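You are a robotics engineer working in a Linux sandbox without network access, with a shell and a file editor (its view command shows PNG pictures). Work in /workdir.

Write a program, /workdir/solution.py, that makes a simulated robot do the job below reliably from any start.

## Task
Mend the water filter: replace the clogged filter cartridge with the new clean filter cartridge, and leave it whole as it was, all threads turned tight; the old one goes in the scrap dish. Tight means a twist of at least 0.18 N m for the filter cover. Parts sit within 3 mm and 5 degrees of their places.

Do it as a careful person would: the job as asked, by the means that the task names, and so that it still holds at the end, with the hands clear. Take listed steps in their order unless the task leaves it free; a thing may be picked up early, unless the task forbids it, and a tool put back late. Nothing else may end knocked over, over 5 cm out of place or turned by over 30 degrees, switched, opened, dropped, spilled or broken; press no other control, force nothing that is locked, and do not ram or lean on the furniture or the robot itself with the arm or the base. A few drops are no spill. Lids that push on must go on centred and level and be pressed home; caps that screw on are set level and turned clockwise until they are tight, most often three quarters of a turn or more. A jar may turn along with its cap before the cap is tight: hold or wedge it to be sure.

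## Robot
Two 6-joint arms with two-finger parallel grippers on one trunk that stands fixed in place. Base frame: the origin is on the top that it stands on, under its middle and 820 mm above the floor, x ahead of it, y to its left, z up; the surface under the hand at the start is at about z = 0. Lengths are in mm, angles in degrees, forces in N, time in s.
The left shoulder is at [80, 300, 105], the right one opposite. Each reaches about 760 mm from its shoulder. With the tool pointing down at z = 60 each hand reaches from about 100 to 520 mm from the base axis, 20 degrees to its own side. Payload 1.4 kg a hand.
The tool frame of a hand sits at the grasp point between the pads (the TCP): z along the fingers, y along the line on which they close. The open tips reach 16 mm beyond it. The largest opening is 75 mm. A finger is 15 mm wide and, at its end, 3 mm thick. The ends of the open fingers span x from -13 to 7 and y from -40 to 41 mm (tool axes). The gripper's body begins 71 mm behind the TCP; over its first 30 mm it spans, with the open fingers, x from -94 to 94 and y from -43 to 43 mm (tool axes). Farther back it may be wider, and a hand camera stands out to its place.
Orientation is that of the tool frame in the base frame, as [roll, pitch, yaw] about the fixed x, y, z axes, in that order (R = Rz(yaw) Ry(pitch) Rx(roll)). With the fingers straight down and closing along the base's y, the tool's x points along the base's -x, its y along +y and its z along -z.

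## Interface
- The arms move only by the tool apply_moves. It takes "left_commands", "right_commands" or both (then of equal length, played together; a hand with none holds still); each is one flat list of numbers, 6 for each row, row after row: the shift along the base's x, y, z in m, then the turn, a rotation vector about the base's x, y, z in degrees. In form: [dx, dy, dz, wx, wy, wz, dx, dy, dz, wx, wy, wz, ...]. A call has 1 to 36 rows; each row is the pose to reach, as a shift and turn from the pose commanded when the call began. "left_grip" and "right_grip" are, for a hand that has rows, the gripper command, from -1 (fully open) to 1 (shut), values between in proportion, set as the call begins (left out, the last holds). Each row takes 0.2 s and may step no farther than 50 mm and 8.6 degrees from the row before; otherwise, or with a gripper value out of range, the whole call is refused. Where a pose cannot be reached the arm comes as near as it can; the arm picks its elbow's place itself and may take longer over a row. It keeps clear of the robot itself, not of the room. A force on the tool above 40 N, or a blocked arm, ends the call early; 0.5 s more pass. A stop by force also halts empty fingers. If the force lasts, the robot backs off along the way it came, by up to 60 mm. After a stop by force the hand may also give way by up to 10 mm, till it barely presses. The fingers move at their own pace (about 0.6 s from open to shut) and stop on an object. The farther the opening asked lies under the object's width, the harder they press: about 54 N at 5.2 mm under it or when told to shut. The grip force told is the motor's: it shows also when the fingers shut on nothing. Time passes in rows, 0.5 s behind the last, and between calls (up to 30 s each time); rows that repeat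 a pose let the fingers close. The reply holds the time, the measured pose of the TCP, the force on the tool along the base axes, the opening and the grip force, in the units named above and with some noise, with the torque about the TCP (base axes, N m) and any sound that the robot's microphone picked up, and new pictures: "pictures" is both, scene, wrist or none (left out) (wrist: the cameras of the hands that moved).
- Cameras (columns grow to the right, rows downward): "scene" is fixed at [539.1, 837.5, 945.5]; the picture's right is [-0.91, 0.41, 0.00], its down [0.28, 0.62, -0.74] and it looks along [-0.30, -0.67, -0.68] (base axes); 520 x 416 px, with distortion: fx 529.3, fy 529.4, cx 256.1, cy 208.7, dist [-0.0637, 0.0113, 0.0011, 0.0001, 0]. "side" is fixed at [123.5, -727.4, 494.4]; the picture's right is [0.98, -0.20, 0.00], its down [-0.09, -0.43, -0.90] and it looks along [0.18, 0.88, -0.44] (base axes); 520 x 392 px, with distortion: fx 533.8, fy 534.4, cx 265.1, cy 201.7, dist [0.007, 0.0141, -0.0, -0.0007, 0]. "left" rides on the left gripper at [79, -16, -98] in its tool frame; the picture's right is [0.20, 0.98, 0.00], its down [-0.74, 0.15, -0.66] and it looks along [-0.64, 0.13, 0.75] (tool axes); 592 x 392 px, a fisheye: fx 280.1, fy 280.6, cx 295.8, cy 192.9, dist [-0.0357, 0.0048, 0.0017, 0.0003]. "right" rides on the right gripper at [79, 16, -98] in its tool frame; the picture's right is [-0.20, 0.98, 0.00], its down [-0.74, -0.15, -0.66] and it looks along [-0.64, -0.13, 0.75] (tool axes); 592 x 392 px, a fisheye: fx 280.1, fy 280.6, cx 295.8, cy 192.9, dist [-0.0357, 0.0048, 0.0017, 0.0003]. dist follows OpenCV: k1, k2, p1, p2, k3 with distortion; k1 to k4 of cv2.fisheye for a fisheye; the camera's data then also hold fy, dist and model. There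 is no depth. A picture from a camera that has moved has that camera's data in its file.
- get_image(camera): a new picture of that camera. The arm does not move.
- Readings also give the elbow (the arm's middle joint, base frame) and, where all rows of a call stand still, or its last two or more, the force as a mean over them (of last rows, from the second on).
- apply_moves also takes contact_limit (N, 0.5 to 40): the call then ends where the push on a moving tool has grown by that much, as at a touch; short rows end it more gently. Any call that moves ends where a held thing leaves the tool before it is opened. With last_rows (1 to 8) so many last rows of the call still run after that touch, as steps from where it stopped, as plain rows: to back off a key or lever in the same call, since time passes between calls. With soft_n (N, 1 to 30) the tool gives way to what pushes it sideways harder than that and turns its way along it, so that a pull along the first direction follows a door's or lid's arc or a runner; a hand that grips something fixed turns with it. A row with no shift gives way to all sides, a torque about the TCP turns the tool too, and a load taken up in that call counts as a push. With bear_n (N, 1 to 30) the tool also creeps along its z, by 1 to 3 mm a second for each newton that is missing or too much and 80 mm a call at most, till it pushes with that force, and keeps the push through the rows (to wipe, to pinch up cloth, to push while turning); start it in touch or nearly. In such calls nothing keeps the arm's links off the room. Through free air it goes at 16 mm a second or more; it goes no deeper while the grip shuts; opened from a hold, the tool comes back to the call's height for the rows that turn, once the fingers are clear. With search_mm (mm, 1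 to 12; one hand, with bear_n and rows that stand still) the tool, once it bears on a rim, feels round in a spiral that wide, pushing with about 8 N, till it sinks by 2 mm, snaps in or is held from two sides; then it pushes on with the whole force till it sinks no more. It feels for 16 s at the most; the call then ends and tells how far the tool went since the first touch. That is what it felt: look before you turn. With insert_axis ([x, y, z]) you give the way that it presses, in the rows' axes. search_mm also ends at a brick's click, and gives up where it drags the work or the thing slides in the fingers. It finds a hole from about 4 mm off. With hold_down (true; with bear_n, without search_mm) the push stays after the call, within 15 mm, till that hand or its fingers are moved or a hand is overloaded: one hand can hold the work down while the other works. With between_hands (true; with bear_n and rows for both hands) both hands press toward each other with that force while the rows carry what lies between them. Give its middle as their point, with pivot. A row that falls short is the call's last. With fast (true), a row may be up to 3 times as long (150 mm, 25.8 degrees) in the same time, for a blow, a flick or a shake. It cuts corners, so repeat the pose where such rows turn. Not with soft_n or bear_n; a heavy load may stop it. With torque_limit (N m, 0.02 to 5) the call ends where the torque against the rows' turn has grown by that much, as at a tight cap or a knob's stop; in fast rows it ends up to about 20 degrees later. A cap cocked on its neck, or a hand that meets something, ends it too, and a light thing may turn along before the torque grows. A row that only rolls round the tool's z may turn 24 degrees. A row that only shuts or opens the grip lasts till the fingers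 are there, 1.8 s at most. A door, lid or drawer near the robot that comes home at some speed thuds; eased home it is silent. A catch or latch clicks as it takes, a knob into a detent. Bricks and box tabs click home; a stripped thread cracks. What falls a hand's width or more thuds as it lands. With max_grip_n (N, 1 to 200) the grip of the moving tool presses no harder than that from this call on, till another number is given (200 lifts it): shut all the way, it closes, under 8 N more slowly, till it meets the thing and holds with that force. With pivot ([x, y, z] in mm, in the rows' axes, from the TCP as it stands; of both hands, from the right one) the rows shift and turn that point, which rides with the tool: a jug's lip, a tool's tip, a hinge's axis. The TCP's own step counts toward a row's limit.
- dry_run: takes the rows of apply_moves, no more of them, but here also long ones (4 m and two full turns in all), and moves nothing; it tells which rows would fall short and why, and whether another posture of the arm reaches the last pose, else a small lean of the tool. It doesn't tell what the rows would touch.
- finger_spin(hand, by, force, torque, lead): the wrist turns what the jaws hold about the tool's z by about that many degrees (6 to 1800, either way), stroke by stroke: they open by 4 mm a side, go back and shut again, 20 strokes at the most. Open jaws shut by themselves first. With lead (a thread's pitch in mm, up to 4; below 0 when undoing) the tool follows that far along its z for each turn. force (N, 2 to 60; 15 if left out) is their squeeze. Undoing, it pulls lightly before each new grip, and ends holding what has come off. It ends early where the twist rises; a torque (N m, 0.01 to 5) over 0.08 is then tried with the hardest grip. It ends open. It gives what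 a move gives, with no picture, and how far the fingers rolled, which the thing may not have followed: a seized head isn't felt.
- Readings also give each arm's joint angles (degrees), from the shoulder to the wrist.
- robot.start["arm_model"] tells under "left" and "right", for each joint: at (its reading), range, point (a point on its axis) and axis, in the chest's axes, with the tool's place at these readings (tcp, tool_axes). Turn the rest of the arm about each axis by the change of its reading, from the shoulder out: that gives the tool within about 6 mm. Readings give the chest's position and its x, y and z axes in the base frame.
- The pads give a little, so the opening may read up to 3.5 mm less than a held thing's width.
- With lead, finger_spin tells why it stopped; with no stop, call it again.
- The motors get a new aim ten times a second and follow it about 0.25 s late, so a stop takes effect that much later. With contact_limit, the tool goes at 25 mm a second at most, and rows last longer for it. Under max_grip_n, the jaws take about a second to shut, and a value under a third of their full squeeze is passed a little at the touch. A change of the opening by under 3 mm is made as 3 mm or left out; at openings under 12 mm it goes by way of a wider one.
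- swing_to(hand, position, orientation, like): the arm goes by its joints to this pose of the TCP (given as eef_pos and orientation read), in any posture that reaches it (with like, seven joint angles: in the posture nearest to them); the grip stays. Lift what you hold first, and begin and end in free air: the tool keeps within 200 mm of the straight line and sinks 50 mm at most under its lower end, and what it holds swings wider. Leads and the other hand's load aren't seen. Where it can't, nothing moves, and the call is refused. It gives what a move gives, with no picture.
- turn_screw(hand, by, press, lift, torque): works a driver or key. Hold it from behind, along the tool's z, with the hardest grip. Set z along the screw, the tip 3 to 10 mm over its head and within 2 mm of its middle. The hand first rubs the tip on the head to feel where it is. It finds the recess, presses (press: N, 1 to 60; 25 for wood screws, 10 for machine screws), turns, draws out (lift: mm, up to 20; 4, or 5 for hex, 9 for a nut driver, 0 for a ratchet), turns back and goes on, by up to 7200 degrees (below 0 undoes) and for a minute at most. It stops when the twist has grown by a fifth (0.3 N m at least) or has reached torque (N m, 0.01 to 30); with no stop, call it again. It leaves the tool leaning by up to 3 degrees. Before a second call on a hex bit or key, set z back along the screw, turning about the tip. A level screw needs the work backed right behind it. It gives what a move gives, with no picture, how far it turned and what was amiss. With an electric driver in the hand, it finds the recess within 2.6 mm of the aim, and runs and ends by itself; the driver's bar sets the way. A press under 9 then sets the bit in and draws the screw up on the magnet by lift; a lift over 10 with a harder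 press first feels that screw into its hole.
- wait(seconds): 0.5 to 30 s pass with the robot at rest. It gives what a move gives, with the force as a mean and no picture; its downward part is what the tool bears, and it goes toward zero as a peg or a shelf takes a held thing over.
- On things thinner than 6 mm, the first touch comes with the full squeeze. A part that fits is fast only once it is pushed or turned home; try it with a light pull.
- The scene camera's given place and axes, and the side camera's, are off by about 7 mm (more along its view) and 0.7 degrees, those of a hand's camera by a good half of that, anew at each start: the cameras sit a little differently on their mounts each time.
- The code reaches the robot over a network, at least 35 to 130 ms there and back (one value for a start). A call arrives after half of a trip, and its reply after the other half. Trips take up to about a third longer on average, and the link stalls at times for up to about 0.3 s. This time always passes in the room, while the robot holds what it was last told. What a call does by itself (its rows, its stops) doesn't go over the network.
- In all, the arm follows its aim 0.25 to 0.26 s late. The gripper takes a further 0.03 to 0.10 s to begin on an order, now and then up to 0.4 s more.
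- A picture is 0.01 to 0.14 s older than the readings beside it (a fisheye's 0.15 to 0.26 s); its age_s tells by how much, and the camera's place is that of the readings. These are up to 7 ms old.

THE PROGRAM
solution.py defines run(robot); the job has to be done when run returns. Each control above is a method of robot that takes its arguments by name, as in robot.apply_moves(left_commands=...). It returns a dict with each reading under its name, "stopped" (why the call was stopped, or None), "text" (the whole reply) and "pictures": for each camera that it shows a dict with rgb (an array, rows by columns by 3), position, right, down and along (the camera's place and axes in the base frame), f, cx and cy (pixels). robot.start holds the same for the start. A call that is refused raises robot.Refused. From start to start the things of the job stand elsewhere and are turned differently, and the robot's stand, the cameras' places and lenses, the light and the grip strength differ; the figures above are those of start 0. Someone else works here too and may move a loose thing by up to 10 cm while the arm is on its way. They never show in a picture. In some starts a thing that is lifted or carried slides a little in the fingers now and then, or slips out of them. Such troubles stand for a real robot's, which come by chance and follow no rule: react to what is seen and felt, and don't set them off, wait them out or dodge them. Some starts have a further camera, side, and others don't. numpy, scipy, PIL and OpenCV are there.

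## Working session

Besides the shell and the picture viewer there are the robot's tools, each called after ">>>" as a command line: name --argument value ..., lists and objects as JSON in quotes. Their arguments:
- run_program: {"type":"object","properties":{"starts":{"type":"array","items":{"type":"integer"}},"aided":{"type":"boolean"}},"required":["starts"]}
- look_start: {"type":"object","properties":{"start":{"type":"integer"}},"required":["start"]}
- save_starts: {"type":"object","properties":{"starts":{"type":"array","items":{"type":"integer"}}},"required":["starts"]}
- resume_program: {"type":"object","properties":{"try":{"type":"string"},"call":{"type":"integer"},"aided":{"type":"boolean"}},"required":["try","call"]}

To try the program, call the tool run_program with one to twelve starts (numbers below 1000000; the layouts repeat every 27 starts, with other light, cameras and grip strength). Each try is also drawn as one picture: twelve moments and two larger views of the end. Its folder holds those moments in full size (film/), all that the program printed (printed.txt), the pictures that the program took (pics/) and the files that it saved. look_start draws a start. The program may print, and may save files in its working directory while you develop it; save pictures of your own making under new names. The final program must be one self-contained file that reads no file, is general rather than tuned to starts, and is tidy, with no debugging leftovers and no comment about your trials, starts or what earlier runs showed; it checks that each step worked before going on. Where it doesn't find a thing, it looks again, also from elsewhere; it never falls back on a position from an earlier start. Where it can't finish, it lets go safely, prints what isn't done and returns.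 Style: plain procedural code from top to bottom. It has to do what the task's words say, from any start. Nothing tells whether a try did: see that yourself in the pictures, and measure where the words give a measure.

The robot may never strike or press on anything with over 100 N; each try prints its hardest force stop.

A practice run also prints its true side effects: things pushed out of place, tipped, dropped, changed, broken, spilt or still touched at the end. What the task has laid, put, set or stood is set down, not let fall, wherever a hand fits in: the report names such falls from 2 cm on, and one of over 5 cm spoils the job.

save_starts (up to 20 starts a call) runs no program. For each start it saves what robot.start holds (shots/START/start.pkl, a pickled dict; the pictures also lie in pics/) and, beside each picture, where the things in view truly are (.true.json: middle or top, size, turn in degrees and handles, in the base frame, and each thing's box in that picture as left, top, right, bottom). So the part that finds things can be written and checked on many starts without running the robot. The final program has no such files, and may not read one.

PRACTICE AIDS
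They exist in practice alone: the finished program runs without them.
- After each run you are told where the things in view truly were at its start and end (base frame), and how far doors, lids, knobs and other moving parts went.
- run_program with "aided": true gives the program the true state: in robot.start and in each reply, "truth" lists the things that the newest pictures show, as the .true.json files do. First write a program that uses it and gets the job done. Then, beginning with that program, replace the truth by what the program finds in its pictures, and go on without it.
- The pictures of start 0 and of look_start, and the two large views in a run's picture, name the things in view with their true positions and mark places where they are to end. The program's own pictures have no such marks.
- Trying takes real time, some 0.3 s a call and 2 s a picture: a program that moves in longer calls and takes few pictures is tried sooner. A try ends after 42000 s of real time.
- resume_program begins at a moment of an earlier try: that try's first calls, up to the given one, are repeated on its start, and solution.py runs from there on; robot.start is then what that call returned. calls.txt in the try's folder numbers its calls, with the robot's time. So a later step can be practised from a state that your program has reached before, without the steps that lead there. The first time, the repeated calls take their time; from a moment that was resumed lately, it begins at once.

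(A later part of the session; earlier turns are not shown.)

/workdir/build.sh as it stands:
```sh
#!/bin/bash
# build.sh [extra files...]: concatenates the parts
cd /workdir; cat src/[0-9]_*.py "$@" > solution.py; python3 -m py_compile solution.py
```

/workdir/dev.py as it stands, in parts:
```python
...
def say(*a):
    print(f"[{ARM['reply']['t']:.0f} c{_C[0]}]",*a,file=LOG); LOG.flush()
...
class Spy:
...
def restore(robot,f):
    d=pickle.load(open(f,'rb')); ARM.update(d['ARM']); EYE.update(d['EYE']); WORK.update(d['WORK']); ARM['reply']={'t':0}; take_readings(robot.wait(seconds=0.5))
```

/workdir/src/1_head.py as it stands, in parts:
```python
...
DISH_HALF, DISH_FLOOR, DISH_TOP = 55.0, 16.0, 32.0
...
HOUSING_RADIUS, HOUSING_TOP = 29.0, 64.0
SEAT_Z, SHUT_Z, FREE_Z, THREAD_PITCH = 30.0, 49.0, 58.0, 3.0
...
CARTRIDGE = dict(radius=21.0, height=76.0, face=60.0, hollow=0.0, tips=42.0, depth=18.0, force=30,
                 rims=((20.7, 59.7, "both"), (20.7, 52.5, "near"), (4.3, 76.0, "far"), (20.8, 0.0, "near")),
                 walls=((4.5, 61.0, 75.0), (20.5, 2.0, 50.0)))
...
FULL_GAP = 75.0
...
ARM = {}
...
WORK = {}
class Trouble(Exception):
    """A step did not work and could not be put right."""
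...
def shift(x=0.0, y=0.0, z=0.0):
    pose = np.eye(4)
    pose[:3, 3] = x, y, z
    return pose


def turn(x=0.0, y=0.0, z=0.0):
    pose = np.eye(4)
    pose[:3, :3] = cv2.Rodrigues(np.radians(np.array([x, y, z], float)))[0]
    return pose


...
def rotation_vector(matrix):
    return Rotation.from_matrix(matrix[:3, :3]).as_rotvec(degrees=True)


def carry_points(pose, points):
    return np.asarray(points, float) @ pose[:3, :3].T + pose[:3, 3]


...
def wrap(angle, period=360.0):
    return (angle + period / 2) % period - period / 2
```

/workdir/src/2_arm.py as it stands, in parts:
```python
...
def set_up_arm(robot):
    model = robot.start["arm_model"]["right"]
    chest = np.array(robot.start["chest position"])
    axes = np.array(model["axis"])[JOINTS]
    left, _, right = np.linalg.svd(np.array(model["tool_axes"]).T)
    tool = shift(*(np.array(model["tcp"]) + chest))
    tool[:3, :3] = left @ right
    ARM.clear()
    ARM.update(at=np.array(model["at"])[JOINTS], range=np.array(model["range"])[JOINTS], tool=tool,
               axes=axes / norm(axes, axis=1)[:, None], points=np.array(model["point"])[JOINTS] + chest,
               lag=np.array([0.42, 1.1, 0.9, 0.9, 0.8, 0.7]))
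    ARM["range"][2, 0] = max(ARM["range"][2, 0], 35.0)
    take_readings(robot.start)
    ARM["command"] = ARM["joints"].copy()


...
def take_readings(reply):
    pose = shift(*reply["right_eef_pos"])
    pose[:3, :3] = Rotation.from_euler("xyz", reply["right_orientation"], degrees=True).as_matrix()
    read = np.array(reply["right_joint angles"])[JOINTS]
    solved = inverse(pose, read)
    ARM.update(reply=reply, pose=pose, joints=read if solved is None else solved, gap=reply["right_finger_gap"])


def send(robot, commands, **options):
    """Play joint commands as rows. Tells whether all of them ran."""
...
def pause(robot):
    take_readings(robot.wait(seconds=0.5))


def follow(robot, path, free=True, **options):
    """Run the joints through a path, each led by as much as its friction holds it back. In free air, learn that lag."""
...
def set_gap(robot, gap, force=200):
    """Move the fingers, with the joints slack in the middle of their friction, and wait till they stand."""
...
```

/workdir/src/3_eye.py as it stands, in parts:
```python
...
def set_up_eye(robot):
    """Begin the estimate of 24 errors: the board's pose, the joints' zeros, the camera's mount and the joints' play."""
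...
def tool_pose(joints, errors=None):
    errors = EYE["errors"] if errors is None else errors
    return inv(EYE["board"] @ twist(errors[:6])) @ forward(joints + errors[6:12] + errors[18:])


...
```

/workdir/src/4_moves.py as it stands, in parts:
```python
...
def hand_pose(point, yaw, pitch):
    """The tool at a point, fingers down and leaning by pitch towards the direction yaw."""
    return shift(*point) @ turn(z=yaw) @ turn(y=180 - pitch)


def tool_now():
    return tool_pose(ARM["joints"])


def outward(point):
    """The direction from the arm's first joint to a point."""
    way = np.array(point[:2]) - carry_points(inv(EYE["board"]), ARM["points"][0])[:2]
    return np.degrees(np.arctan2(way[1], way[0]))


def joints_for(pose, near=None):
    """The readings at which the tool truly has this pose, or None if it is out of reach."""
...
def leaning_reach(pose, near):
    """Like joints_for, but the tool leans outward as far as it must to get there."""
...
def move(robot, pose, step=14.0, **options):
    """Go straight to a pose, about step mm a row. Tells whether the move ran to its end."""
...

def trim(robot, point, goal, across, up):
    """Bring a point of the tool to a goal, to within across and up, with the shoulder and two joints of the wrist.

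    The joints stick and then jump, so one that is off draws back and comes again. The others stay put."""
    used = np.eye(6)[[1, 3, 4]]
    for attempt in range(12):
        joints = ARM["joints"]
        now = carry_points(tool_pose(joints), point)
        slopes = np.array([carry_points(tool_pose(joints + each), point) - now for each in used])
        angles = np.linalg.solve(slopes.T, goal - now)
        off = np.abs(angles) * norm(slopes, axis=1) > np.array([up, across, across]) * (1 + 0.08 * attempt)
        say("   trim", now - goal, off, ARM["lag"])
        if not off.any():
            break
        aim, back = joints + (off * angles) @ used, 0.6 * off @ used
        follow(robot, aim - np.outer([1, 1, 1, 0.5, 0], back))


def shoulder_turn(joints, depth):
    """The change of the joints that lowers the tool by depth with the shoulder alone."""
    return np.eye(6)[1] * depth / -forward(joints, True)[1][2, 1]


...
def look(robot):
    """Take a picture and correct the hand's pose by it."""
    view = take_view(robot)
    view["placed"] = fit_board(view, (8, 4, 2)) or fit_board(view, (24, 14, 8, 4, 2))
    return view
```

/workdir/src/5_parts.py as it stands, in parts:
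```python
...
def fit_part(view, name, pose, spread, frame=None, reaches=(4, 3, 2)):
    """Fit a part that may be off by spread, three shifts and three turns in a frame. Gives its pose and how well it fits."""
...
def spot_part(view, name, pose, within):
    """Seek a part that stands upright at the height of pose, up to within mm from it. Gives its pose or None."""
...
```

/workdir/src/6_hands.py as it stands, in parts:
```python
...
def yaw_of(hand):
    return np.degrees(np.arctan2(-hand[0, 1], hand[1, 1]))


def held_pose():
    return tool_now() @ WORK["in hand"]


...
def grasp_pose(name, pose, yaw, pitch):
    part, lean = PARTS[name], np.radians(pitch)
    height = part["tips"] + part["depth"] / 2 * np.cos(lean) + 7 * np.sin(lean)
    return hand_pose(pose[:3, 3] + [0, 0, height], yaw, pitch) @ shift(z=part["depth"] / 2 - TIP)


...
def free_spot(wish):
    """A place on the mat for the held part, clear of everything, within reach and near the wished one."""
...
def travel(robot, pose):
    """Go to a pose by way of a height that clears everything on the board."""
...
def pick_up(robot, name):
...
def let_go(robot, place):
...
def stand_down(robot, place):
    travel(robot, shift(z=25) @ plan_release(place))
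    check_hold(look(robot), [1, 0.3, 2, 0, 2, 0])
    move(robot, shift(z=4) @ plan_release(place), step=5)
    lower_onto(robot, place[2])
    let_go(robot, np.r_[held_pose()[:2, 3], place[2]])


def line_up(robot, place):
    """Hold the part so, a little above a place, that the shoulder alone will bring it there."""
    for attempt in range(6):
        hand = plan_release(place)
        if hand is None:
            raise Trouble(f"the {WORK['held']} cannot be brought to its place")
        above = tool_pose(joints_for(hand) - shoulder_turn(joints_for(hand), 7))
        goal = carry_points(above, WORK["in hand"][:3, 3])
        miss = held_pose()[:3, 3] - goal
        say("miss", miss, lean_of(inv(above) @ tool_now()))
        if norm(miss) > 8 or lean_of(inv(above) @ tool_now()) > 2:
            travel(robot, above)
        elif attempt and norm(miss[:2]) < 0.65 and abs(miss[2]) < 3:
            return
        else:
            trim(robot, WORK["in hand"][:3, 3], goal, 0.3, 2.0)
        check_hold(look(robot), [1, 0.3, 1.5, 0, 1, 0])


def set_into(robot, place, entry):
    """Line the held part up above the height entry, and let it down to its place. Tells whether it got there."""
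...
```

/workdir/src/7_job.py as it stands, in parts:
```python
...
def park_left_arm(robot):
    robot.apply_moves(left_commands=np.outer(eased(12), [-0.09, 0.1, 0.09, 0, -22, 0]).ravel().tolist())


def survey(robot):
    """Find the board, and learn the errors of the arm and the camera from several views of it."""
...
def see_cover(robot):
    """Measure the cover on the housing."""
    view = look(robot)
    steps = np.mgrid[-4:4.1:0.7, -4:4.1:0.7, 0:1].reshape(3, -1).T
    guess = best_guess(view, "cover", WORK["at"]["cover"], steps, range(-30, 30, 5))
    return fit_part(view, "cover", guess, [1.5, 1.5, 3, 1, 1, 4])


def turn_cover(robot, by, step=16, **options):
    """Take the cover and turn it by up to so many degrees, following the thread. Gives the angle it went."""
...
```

View /workdir/runs/019_start0/film.png

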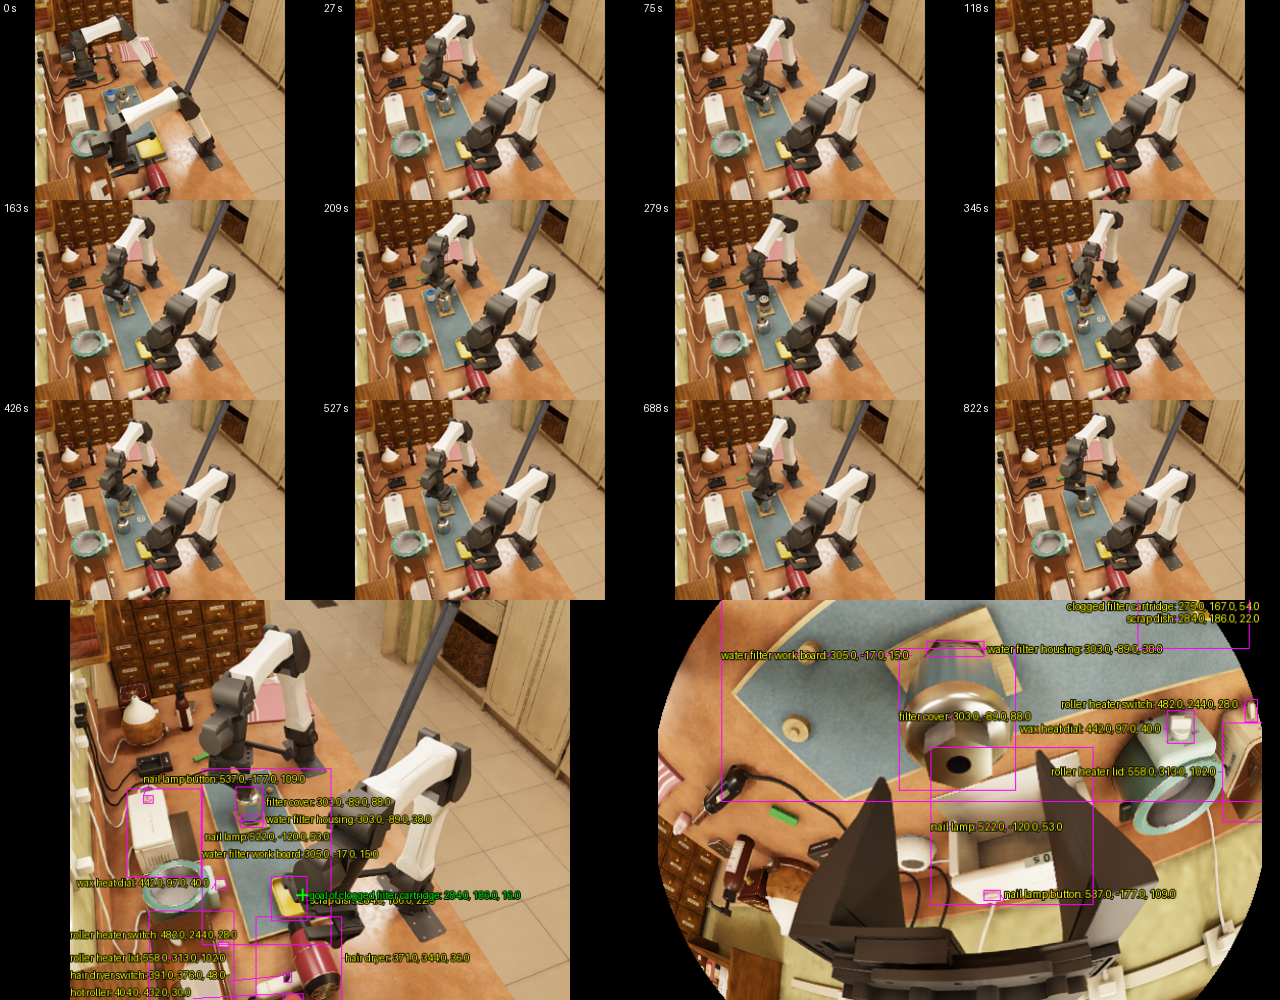

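```bash
cd /workdir && cp -r src tmp/src_019 && grep "view" runs/019_start0/log.txt | tail -3 | cut -c1-150 && grep "   trim" runs/019_start0/log.txt | sed -n 18,75p | cut -c1-120; cat > e7.py <<'EOF'
def run(robot):
    robot=Spy(robot); restore(robot,sorted(__import__('glob').glob('/workdir/runs/019_start0/w*.pkl'))[-2])
    ARM['command']=ARM['joints'].copy()
    T=tool_now(); y0=yaw_of(T); q=ARM['joints']
    for k in range(1,21):
        q=joints_for(turn(z=-2*k)@T,q); send(robot,[q]*2); take_readings(robot.wait(seconds=1.0))
        s=''
        if k%4==0:
            f,sh=see_cover(robot); s=f'{f[:3,3]} {rotation_vector(f)}'
        say(k*2,'turned',round(wrap(yaw_of(tool_now())-y0),1),ARM['reply']['right_torque'],ARM['reply']['right_contact_force'],s)
EOF
./build.sh dev.py e7.py
```

```text
[777 c508] view 57 by see_cover tool [ 1.  -1.  96.3] gap 75.0 clean:[304, -89, 68]t0 cover:[304, -89, 90]t0 clogged:[275, 167, 54]t0 housing:[304, -8
[798 c517] view 58 by see_cover tool [ 1.3 -0.3 94.9] gap 75.0 clean:[304, -89, 68]t0 cover:[304, -89, 89]t0 clogged:[275, 167, 54]t0 housing:[304, -8
[819 c525] view 59 by see_cover tool [ 0.5  0.8 93.3] gap 74.8 clean:[304, -89, 68]t0 cover:[303, -89, 88]t0 housing:[303, -89, 38]t0 scrap dish:[284,
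[454 c292]    trim [-0.85 -2.    1.34] [ True  True False] [0.37 1.24 0.98 0.75 0.76 0.59]
[456 c294]    trim [0.06 0.16 1.05] [ True False False] [0.37 1.25 0.98 0.73 0.76 0.59]
[459 c296]    trim [0.56 0.42 1.06] [ True False False] [0.37 1.27 0.98 0.73 0.76 0.59]
[462 c298]    trim [ 1.   -0.04  0.86] [False False False] [0.37 1.29 0.98 0.73 0.76 0.59]
[474 c309]    trim [-1.39 -0.05 -0.74] [False  True  True] [0.36 1.32 1.04 0.82 0.76 0.57]
[477 c311]    trim [-0.65 -0.22 -1.14] [False  True False] [0.36 1.32 1.04 0.8  0.79 0.57]
[480 c313]    trim [-0.67  0.13 -1.13] [False  True  True] [0.36 1.32 1.04 0.8  0.79 0.57]
[482 c315]    trim [-0.57 -0.19 -1.13] [False  True False] [0.36 1.32 1.04 0.77 0.81 0.57]
[485 c317]    trim [-1.04  0.3  -1.13] [False  True  True] [0.36 1.32 1.04 0.76 0.81 0.57]
[488 c319]    trim [-0.7   0.1  -1.24] [False  True  True] [0.36 1.32 1.04 0.75 0.83 0.57]
[490 c321]    trim [-1.05 -0.89 -1.04] [False  True False] [0.36 1.32 1.04 0.71 0.84 0.57]
[493 c323]    trim [-1.1  -0.25 -1.24] [False  True  True] [0.36 1.32 1.04 0.69 0.84 0.57]
[496 c325]    trim [-1.07 -0.37 -1.24] [False  True  True] [0.36 1.32 1.04 0.66 0.85 0.57]
[498 c327]    trim [-1.26 -0.98 -1.04] [False  True False] [0.36 1.32 1.04 0.62 0.89 0.57]
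[501 c329]    trim [-1.76  0.22 -1.34] [False  True  True] [0.36 1.32 1.04 0.6  0.89 0.57]
[503 c331]    trim [-0.32 -1.12 -1.15] [False  True False] [0.36 1.32 1.04 0.56 0.87 0.57]
[506 c334]    trim [-0.08 -0.67 -0.65] [False  True  True] [0.36 1.32 1.04 0.55 0.87 0.57]
[509 c336]    trim [-0.74 -1.11 -0.54] [False  True False] [0.36 1.32 1.04 0.51 0.88 0.57]
[512 c338]    trim [-0.91 -0.18 -0.64] [False  True  True] [0.36 1.32 1.04 0.49 0.88 0.57]
[514 c340]    trim [-0.93 -1.22 -0.55] [False  True False] [0.36 1.32 1.04 0.46 0.89 0.57]
[517 c342]    trim [-0.78 -0.56 -0.64] [False  True False] [0.36 1.32 1.04 0.43 0.89 0.57]
[519 c344]    trim [-0.69  0.28 -0.74] [False False  True] [0.36 1.32 1.04 0.43 0.89 0.57]
[522 c346]    trim [ 0.32 -0.59 -0.64] [False False  True] [0.36 1.32 1.04 0.43 0.89 0.57]
[525 c348]    trim [ 0.14 -0.53 -0.64] [False False False] [0.36 1.32 1.04 0.43 0.85 0.57]
[553 c372]    trim [-1.99 -1.44  0.87] [ True  True False] [0.34 1.33 1.04 0.66 0.85 0.6 ]
[555 c374]    trim [-0.21 -1.27  0.4 ] [False False False] [0.34 1.34 1.04 0.64 0.85 0.6 ]
[569 c386]    trim [-0.82 -1.25  0.02] [False  True False] [0.36 1.33 1.08 0.72 0.82 0.6 ]
[572 c388]    trim [-0.25 -0.44 -0.06] [False  True False] [0.36 1.33 1.08 0.7  0.82 0.6 ]
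[574 c390]    trim [-0.36 -0.84 -0.06] [False  True False] [0.36 1.33 1.08 0.68 0.82 0.6 ]
[577 c392]    trim [ 0.28 -0.87 -0.05] [False  True  True] [0.36 1.33 1.08 0.67 0.82 0.6 ]
[580 c394]    trim [-0.84 -0.65 -0.06] [False  True False] [0.36 1.33 1.08 0.63 0.81 0.6 ]
[582 c396]    trim [-0.78 -0.   -0.25] [False  True  True] [0.36 1.33 1.08 0.62 0.81 0.6 ]
[585 c398]    trim [-0.32 -0.49 -0.15] [False  True False] [0.36 1.33 1.08 0.6  0.82 0.6 ]
[588 c400]    trim [-0.6   0.53 -0.45] [False False  True] [0.36 1.33 1.08 0.61 0.82 0.6 ]
[590 c402]    trim [ 0.12 -0.18 -0.25] [False False False] [0.36 1.33 1.08 0.61 0.82 0.6 ]
[614 c421]    trim [ 0.12 -2.19 -0.3 ] [False  True  True] [0.38 1.29 1.03 0.71 0.83 0.58]
[616 c423]    trim [ 0.9  -0.61 -1.28] [False False False] [0.38 1.29 1.03 0.73 0.82 0.58]
[628 c433]    trim [-3.2  -1.5  -2.62] [ True  True  True] [0.38 1.41 0.83 0.66 0.79 0.6 ]
[631 c435]    trim [-1.35 -1.58 -1.91] [False  True False] [0.38 1.37 0.83 0.61 0.79 0.6 ]
[634 c437]    trim [-1.07 -1.15 -1.81] [False  True False] [0.38 1.37 0.83 0.58 0.79 0.6 ]
[637 c439]    trim [-1.63 -0.5  -1.71] [False  True  True] [0.38 1.37 0.83 0.54 0.79 0.6 ]
[639 c441]    trim [-2.02 -1.59 -1.92] [False  True False] [0.38 1.37 0.83 0.5  0.81 0.6 ]
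[642 c443]    trim [-1.81 -1.46 -1.91] [False  True False] [0.38 1.37 0.83 0.46 0.81 0.6 ]
[644 c445]    trim [-1.59 -1.64 -1.91] [False  True False] [0.38 1.37 0.83 0.41 0.81 0.6 ]
[647 c447]    trim [-1.49 -1.64 -1.91] [False  True False] [0.38 1.37 0.83 0.36 0.81 0.6 ]
[650 c449]    trim [-1.39 -1.63 -1.91] [False  True False] [0.38 1.37 0.83 0.31 0.81 0.6 ]
[652 c451]    trim [-1.61 -1.45 -2.01] [False  True False] [0.38 1.37 0.83 0.27 0.81 0.6 ]
[655 c453]    trim [-1.12 -1.01 -1.9 ] [False  True False] [0.38 1.37 0.83 0.25 0.81 0.6 ]
[658 c455]    trim [-0.83 -0.13 -1.8 ] [False False False] [0.38 1.37 0.83 0.23 0.81 0.6 ]
```

>>> resume_program --try "019_start0" --call 522 --aided true

```text
start 0: the program ran to its end; ended at 869 s after 46 calls; force stops 0; side effects: filter cover is still touched; picture: runs/020_start0/film.png
truly, at the start (base frame, mm): clean filter cartridge middle [344.0, -200.0, 50.0], turned -95.0 degrees; filter cover middle [303.0, -89.0, 88.0], turned -95.0 degrees; filter scrap top [284.0, 186.0, 16.0], turned -95.0 degrees; hair dryer switch middle [391.0, 376.0, 48.0], turned to -0.0 degrees (shut 0.0, open 50.0); hair dryer middle [371.0, 344.0, 36.0], turned -95.0 degrees; roller heater switch middle [482.0, 244.0, 28.0], turned to -0.0 degrees (shut 0.0, open 50.0); curling wand cord middle [517.0, -347.0, 49.0]; roller heater lid middle [558.0, 313.0, 102.0], turned to -0.0 degrees (shut 0.0, open 95.0); hot roller middle [404.0, 432.0, 30.0], turned 85.0 degrees; toothbrush charger middle [531.0, -302.0, 17.0], turned -95.0 degrees; rechargeable cell middle [351.0, -418.0, 8.0], turned -75.0 degrees; nail lamp button middle [537.0, -177.0, 109.0], slid to -0.0 (shut 0.0, open 3.0); scrap dish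 middle [284.0, 186.0, 22.0], turned -95.0 degrees; roller heater middle [559.0, 313.0, 35.0], turned -95.0 degrees; sprung minus contact middle [474.0, -438.0, 24.0], slid to -0.0 (shut 0.0, open 4.0); battery charger middle [487.0, -439.0, 14.0], turned -95.0 degrees
truly, at the end (base frame, mm): clean filter cartridge middle [304.0, -89.0, 68.0], turned -81.0 degrees; filter cover middle [303.0, -88.0, 88.0], turned 99.0 degrees; filter scrap top [284.0, 186.0, 16.0], turned -95.0 degrees; water filter housing middle [303.0, -89.0, 38.0], turned -98.0 degrees; water filter work board middle [305.0, -16.0, 15.0], turned -95.0 degrees; hair dryer middle [371.0, 344.0, 36.0], turned -95.0 degrees; hair dryer switch middle [391.0, 376.0, 48.0], turned to -0.0 degrees (shut 0.0, open 50.0); hot roller middle [404.0, 432.0, 30.0], turned 85.0 degrees; wax heat dial middle [442.0, 97.0, 40.0], turned to 0.0 degrees (shut 0.0, open 140.0); nail lamp button middle [537.0, -177.0, 109.0], slid to -0.0 (shut 0.0, open 3.0); nail lamp middle [522.0, -120.0, 53.0], turned -95.0 degrees; cleaner start button middle [485.0, 515.0, 25.0], slid to -0.0 (shut 0.0, open 3.0); roller heater lid middle [558.0, 313.0, 102.0], turned to -0.0 degrees (shut 0.0, open 95.0); scrap dish middle [284.0, 186.0, 22.0], turned -95.0 degrees; roller heater switch middle [482.0, 244.0, 28.0], turned to -0.0 degrees (shut 0.0, open 50.0); wax warmer middle [530.0, 90.0, 38.0], turned -95.0 degrees
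truly, parts that move: hair dryer switch turns from 0 (shut) to 50 (open) degrees: -0 at the start, -0 to -0 on the way, -0 at the end; roller heater switch turns from 0 (shut) to 50 (open) degrees: -0 at the start, -0 to -0 on the way, -0 at the end; roller heater lid turns from 0 (shut) to 95 (open) degrees: -0 at the start, -0 to -0 on the way, -0 at the end; nail lamp button slides from 0 (shut) to 3 (open) mm: -0 at the start, -0 to -0 on the way, -0 at the end; sprung minus contact slides from 0 (shut) to 4 (open) mm: -0 at the start, -0 to -0 on the way, -0 at the end; curling wand switch turns from 0 (shut) to 50 (open) degrees: -0 at the start, -0 to -0 on the way, -0 at the end; cleaner start button slides from 0 (shut) to 3 (open) mm: -0 at the start, -0 to -0 on the way, -0 at the end; ultrasonic cleaner lid turns from 0 (shut) to 100 (open) degrees: -0 at the start, -0 to -0 on the way, -0 at the end
```

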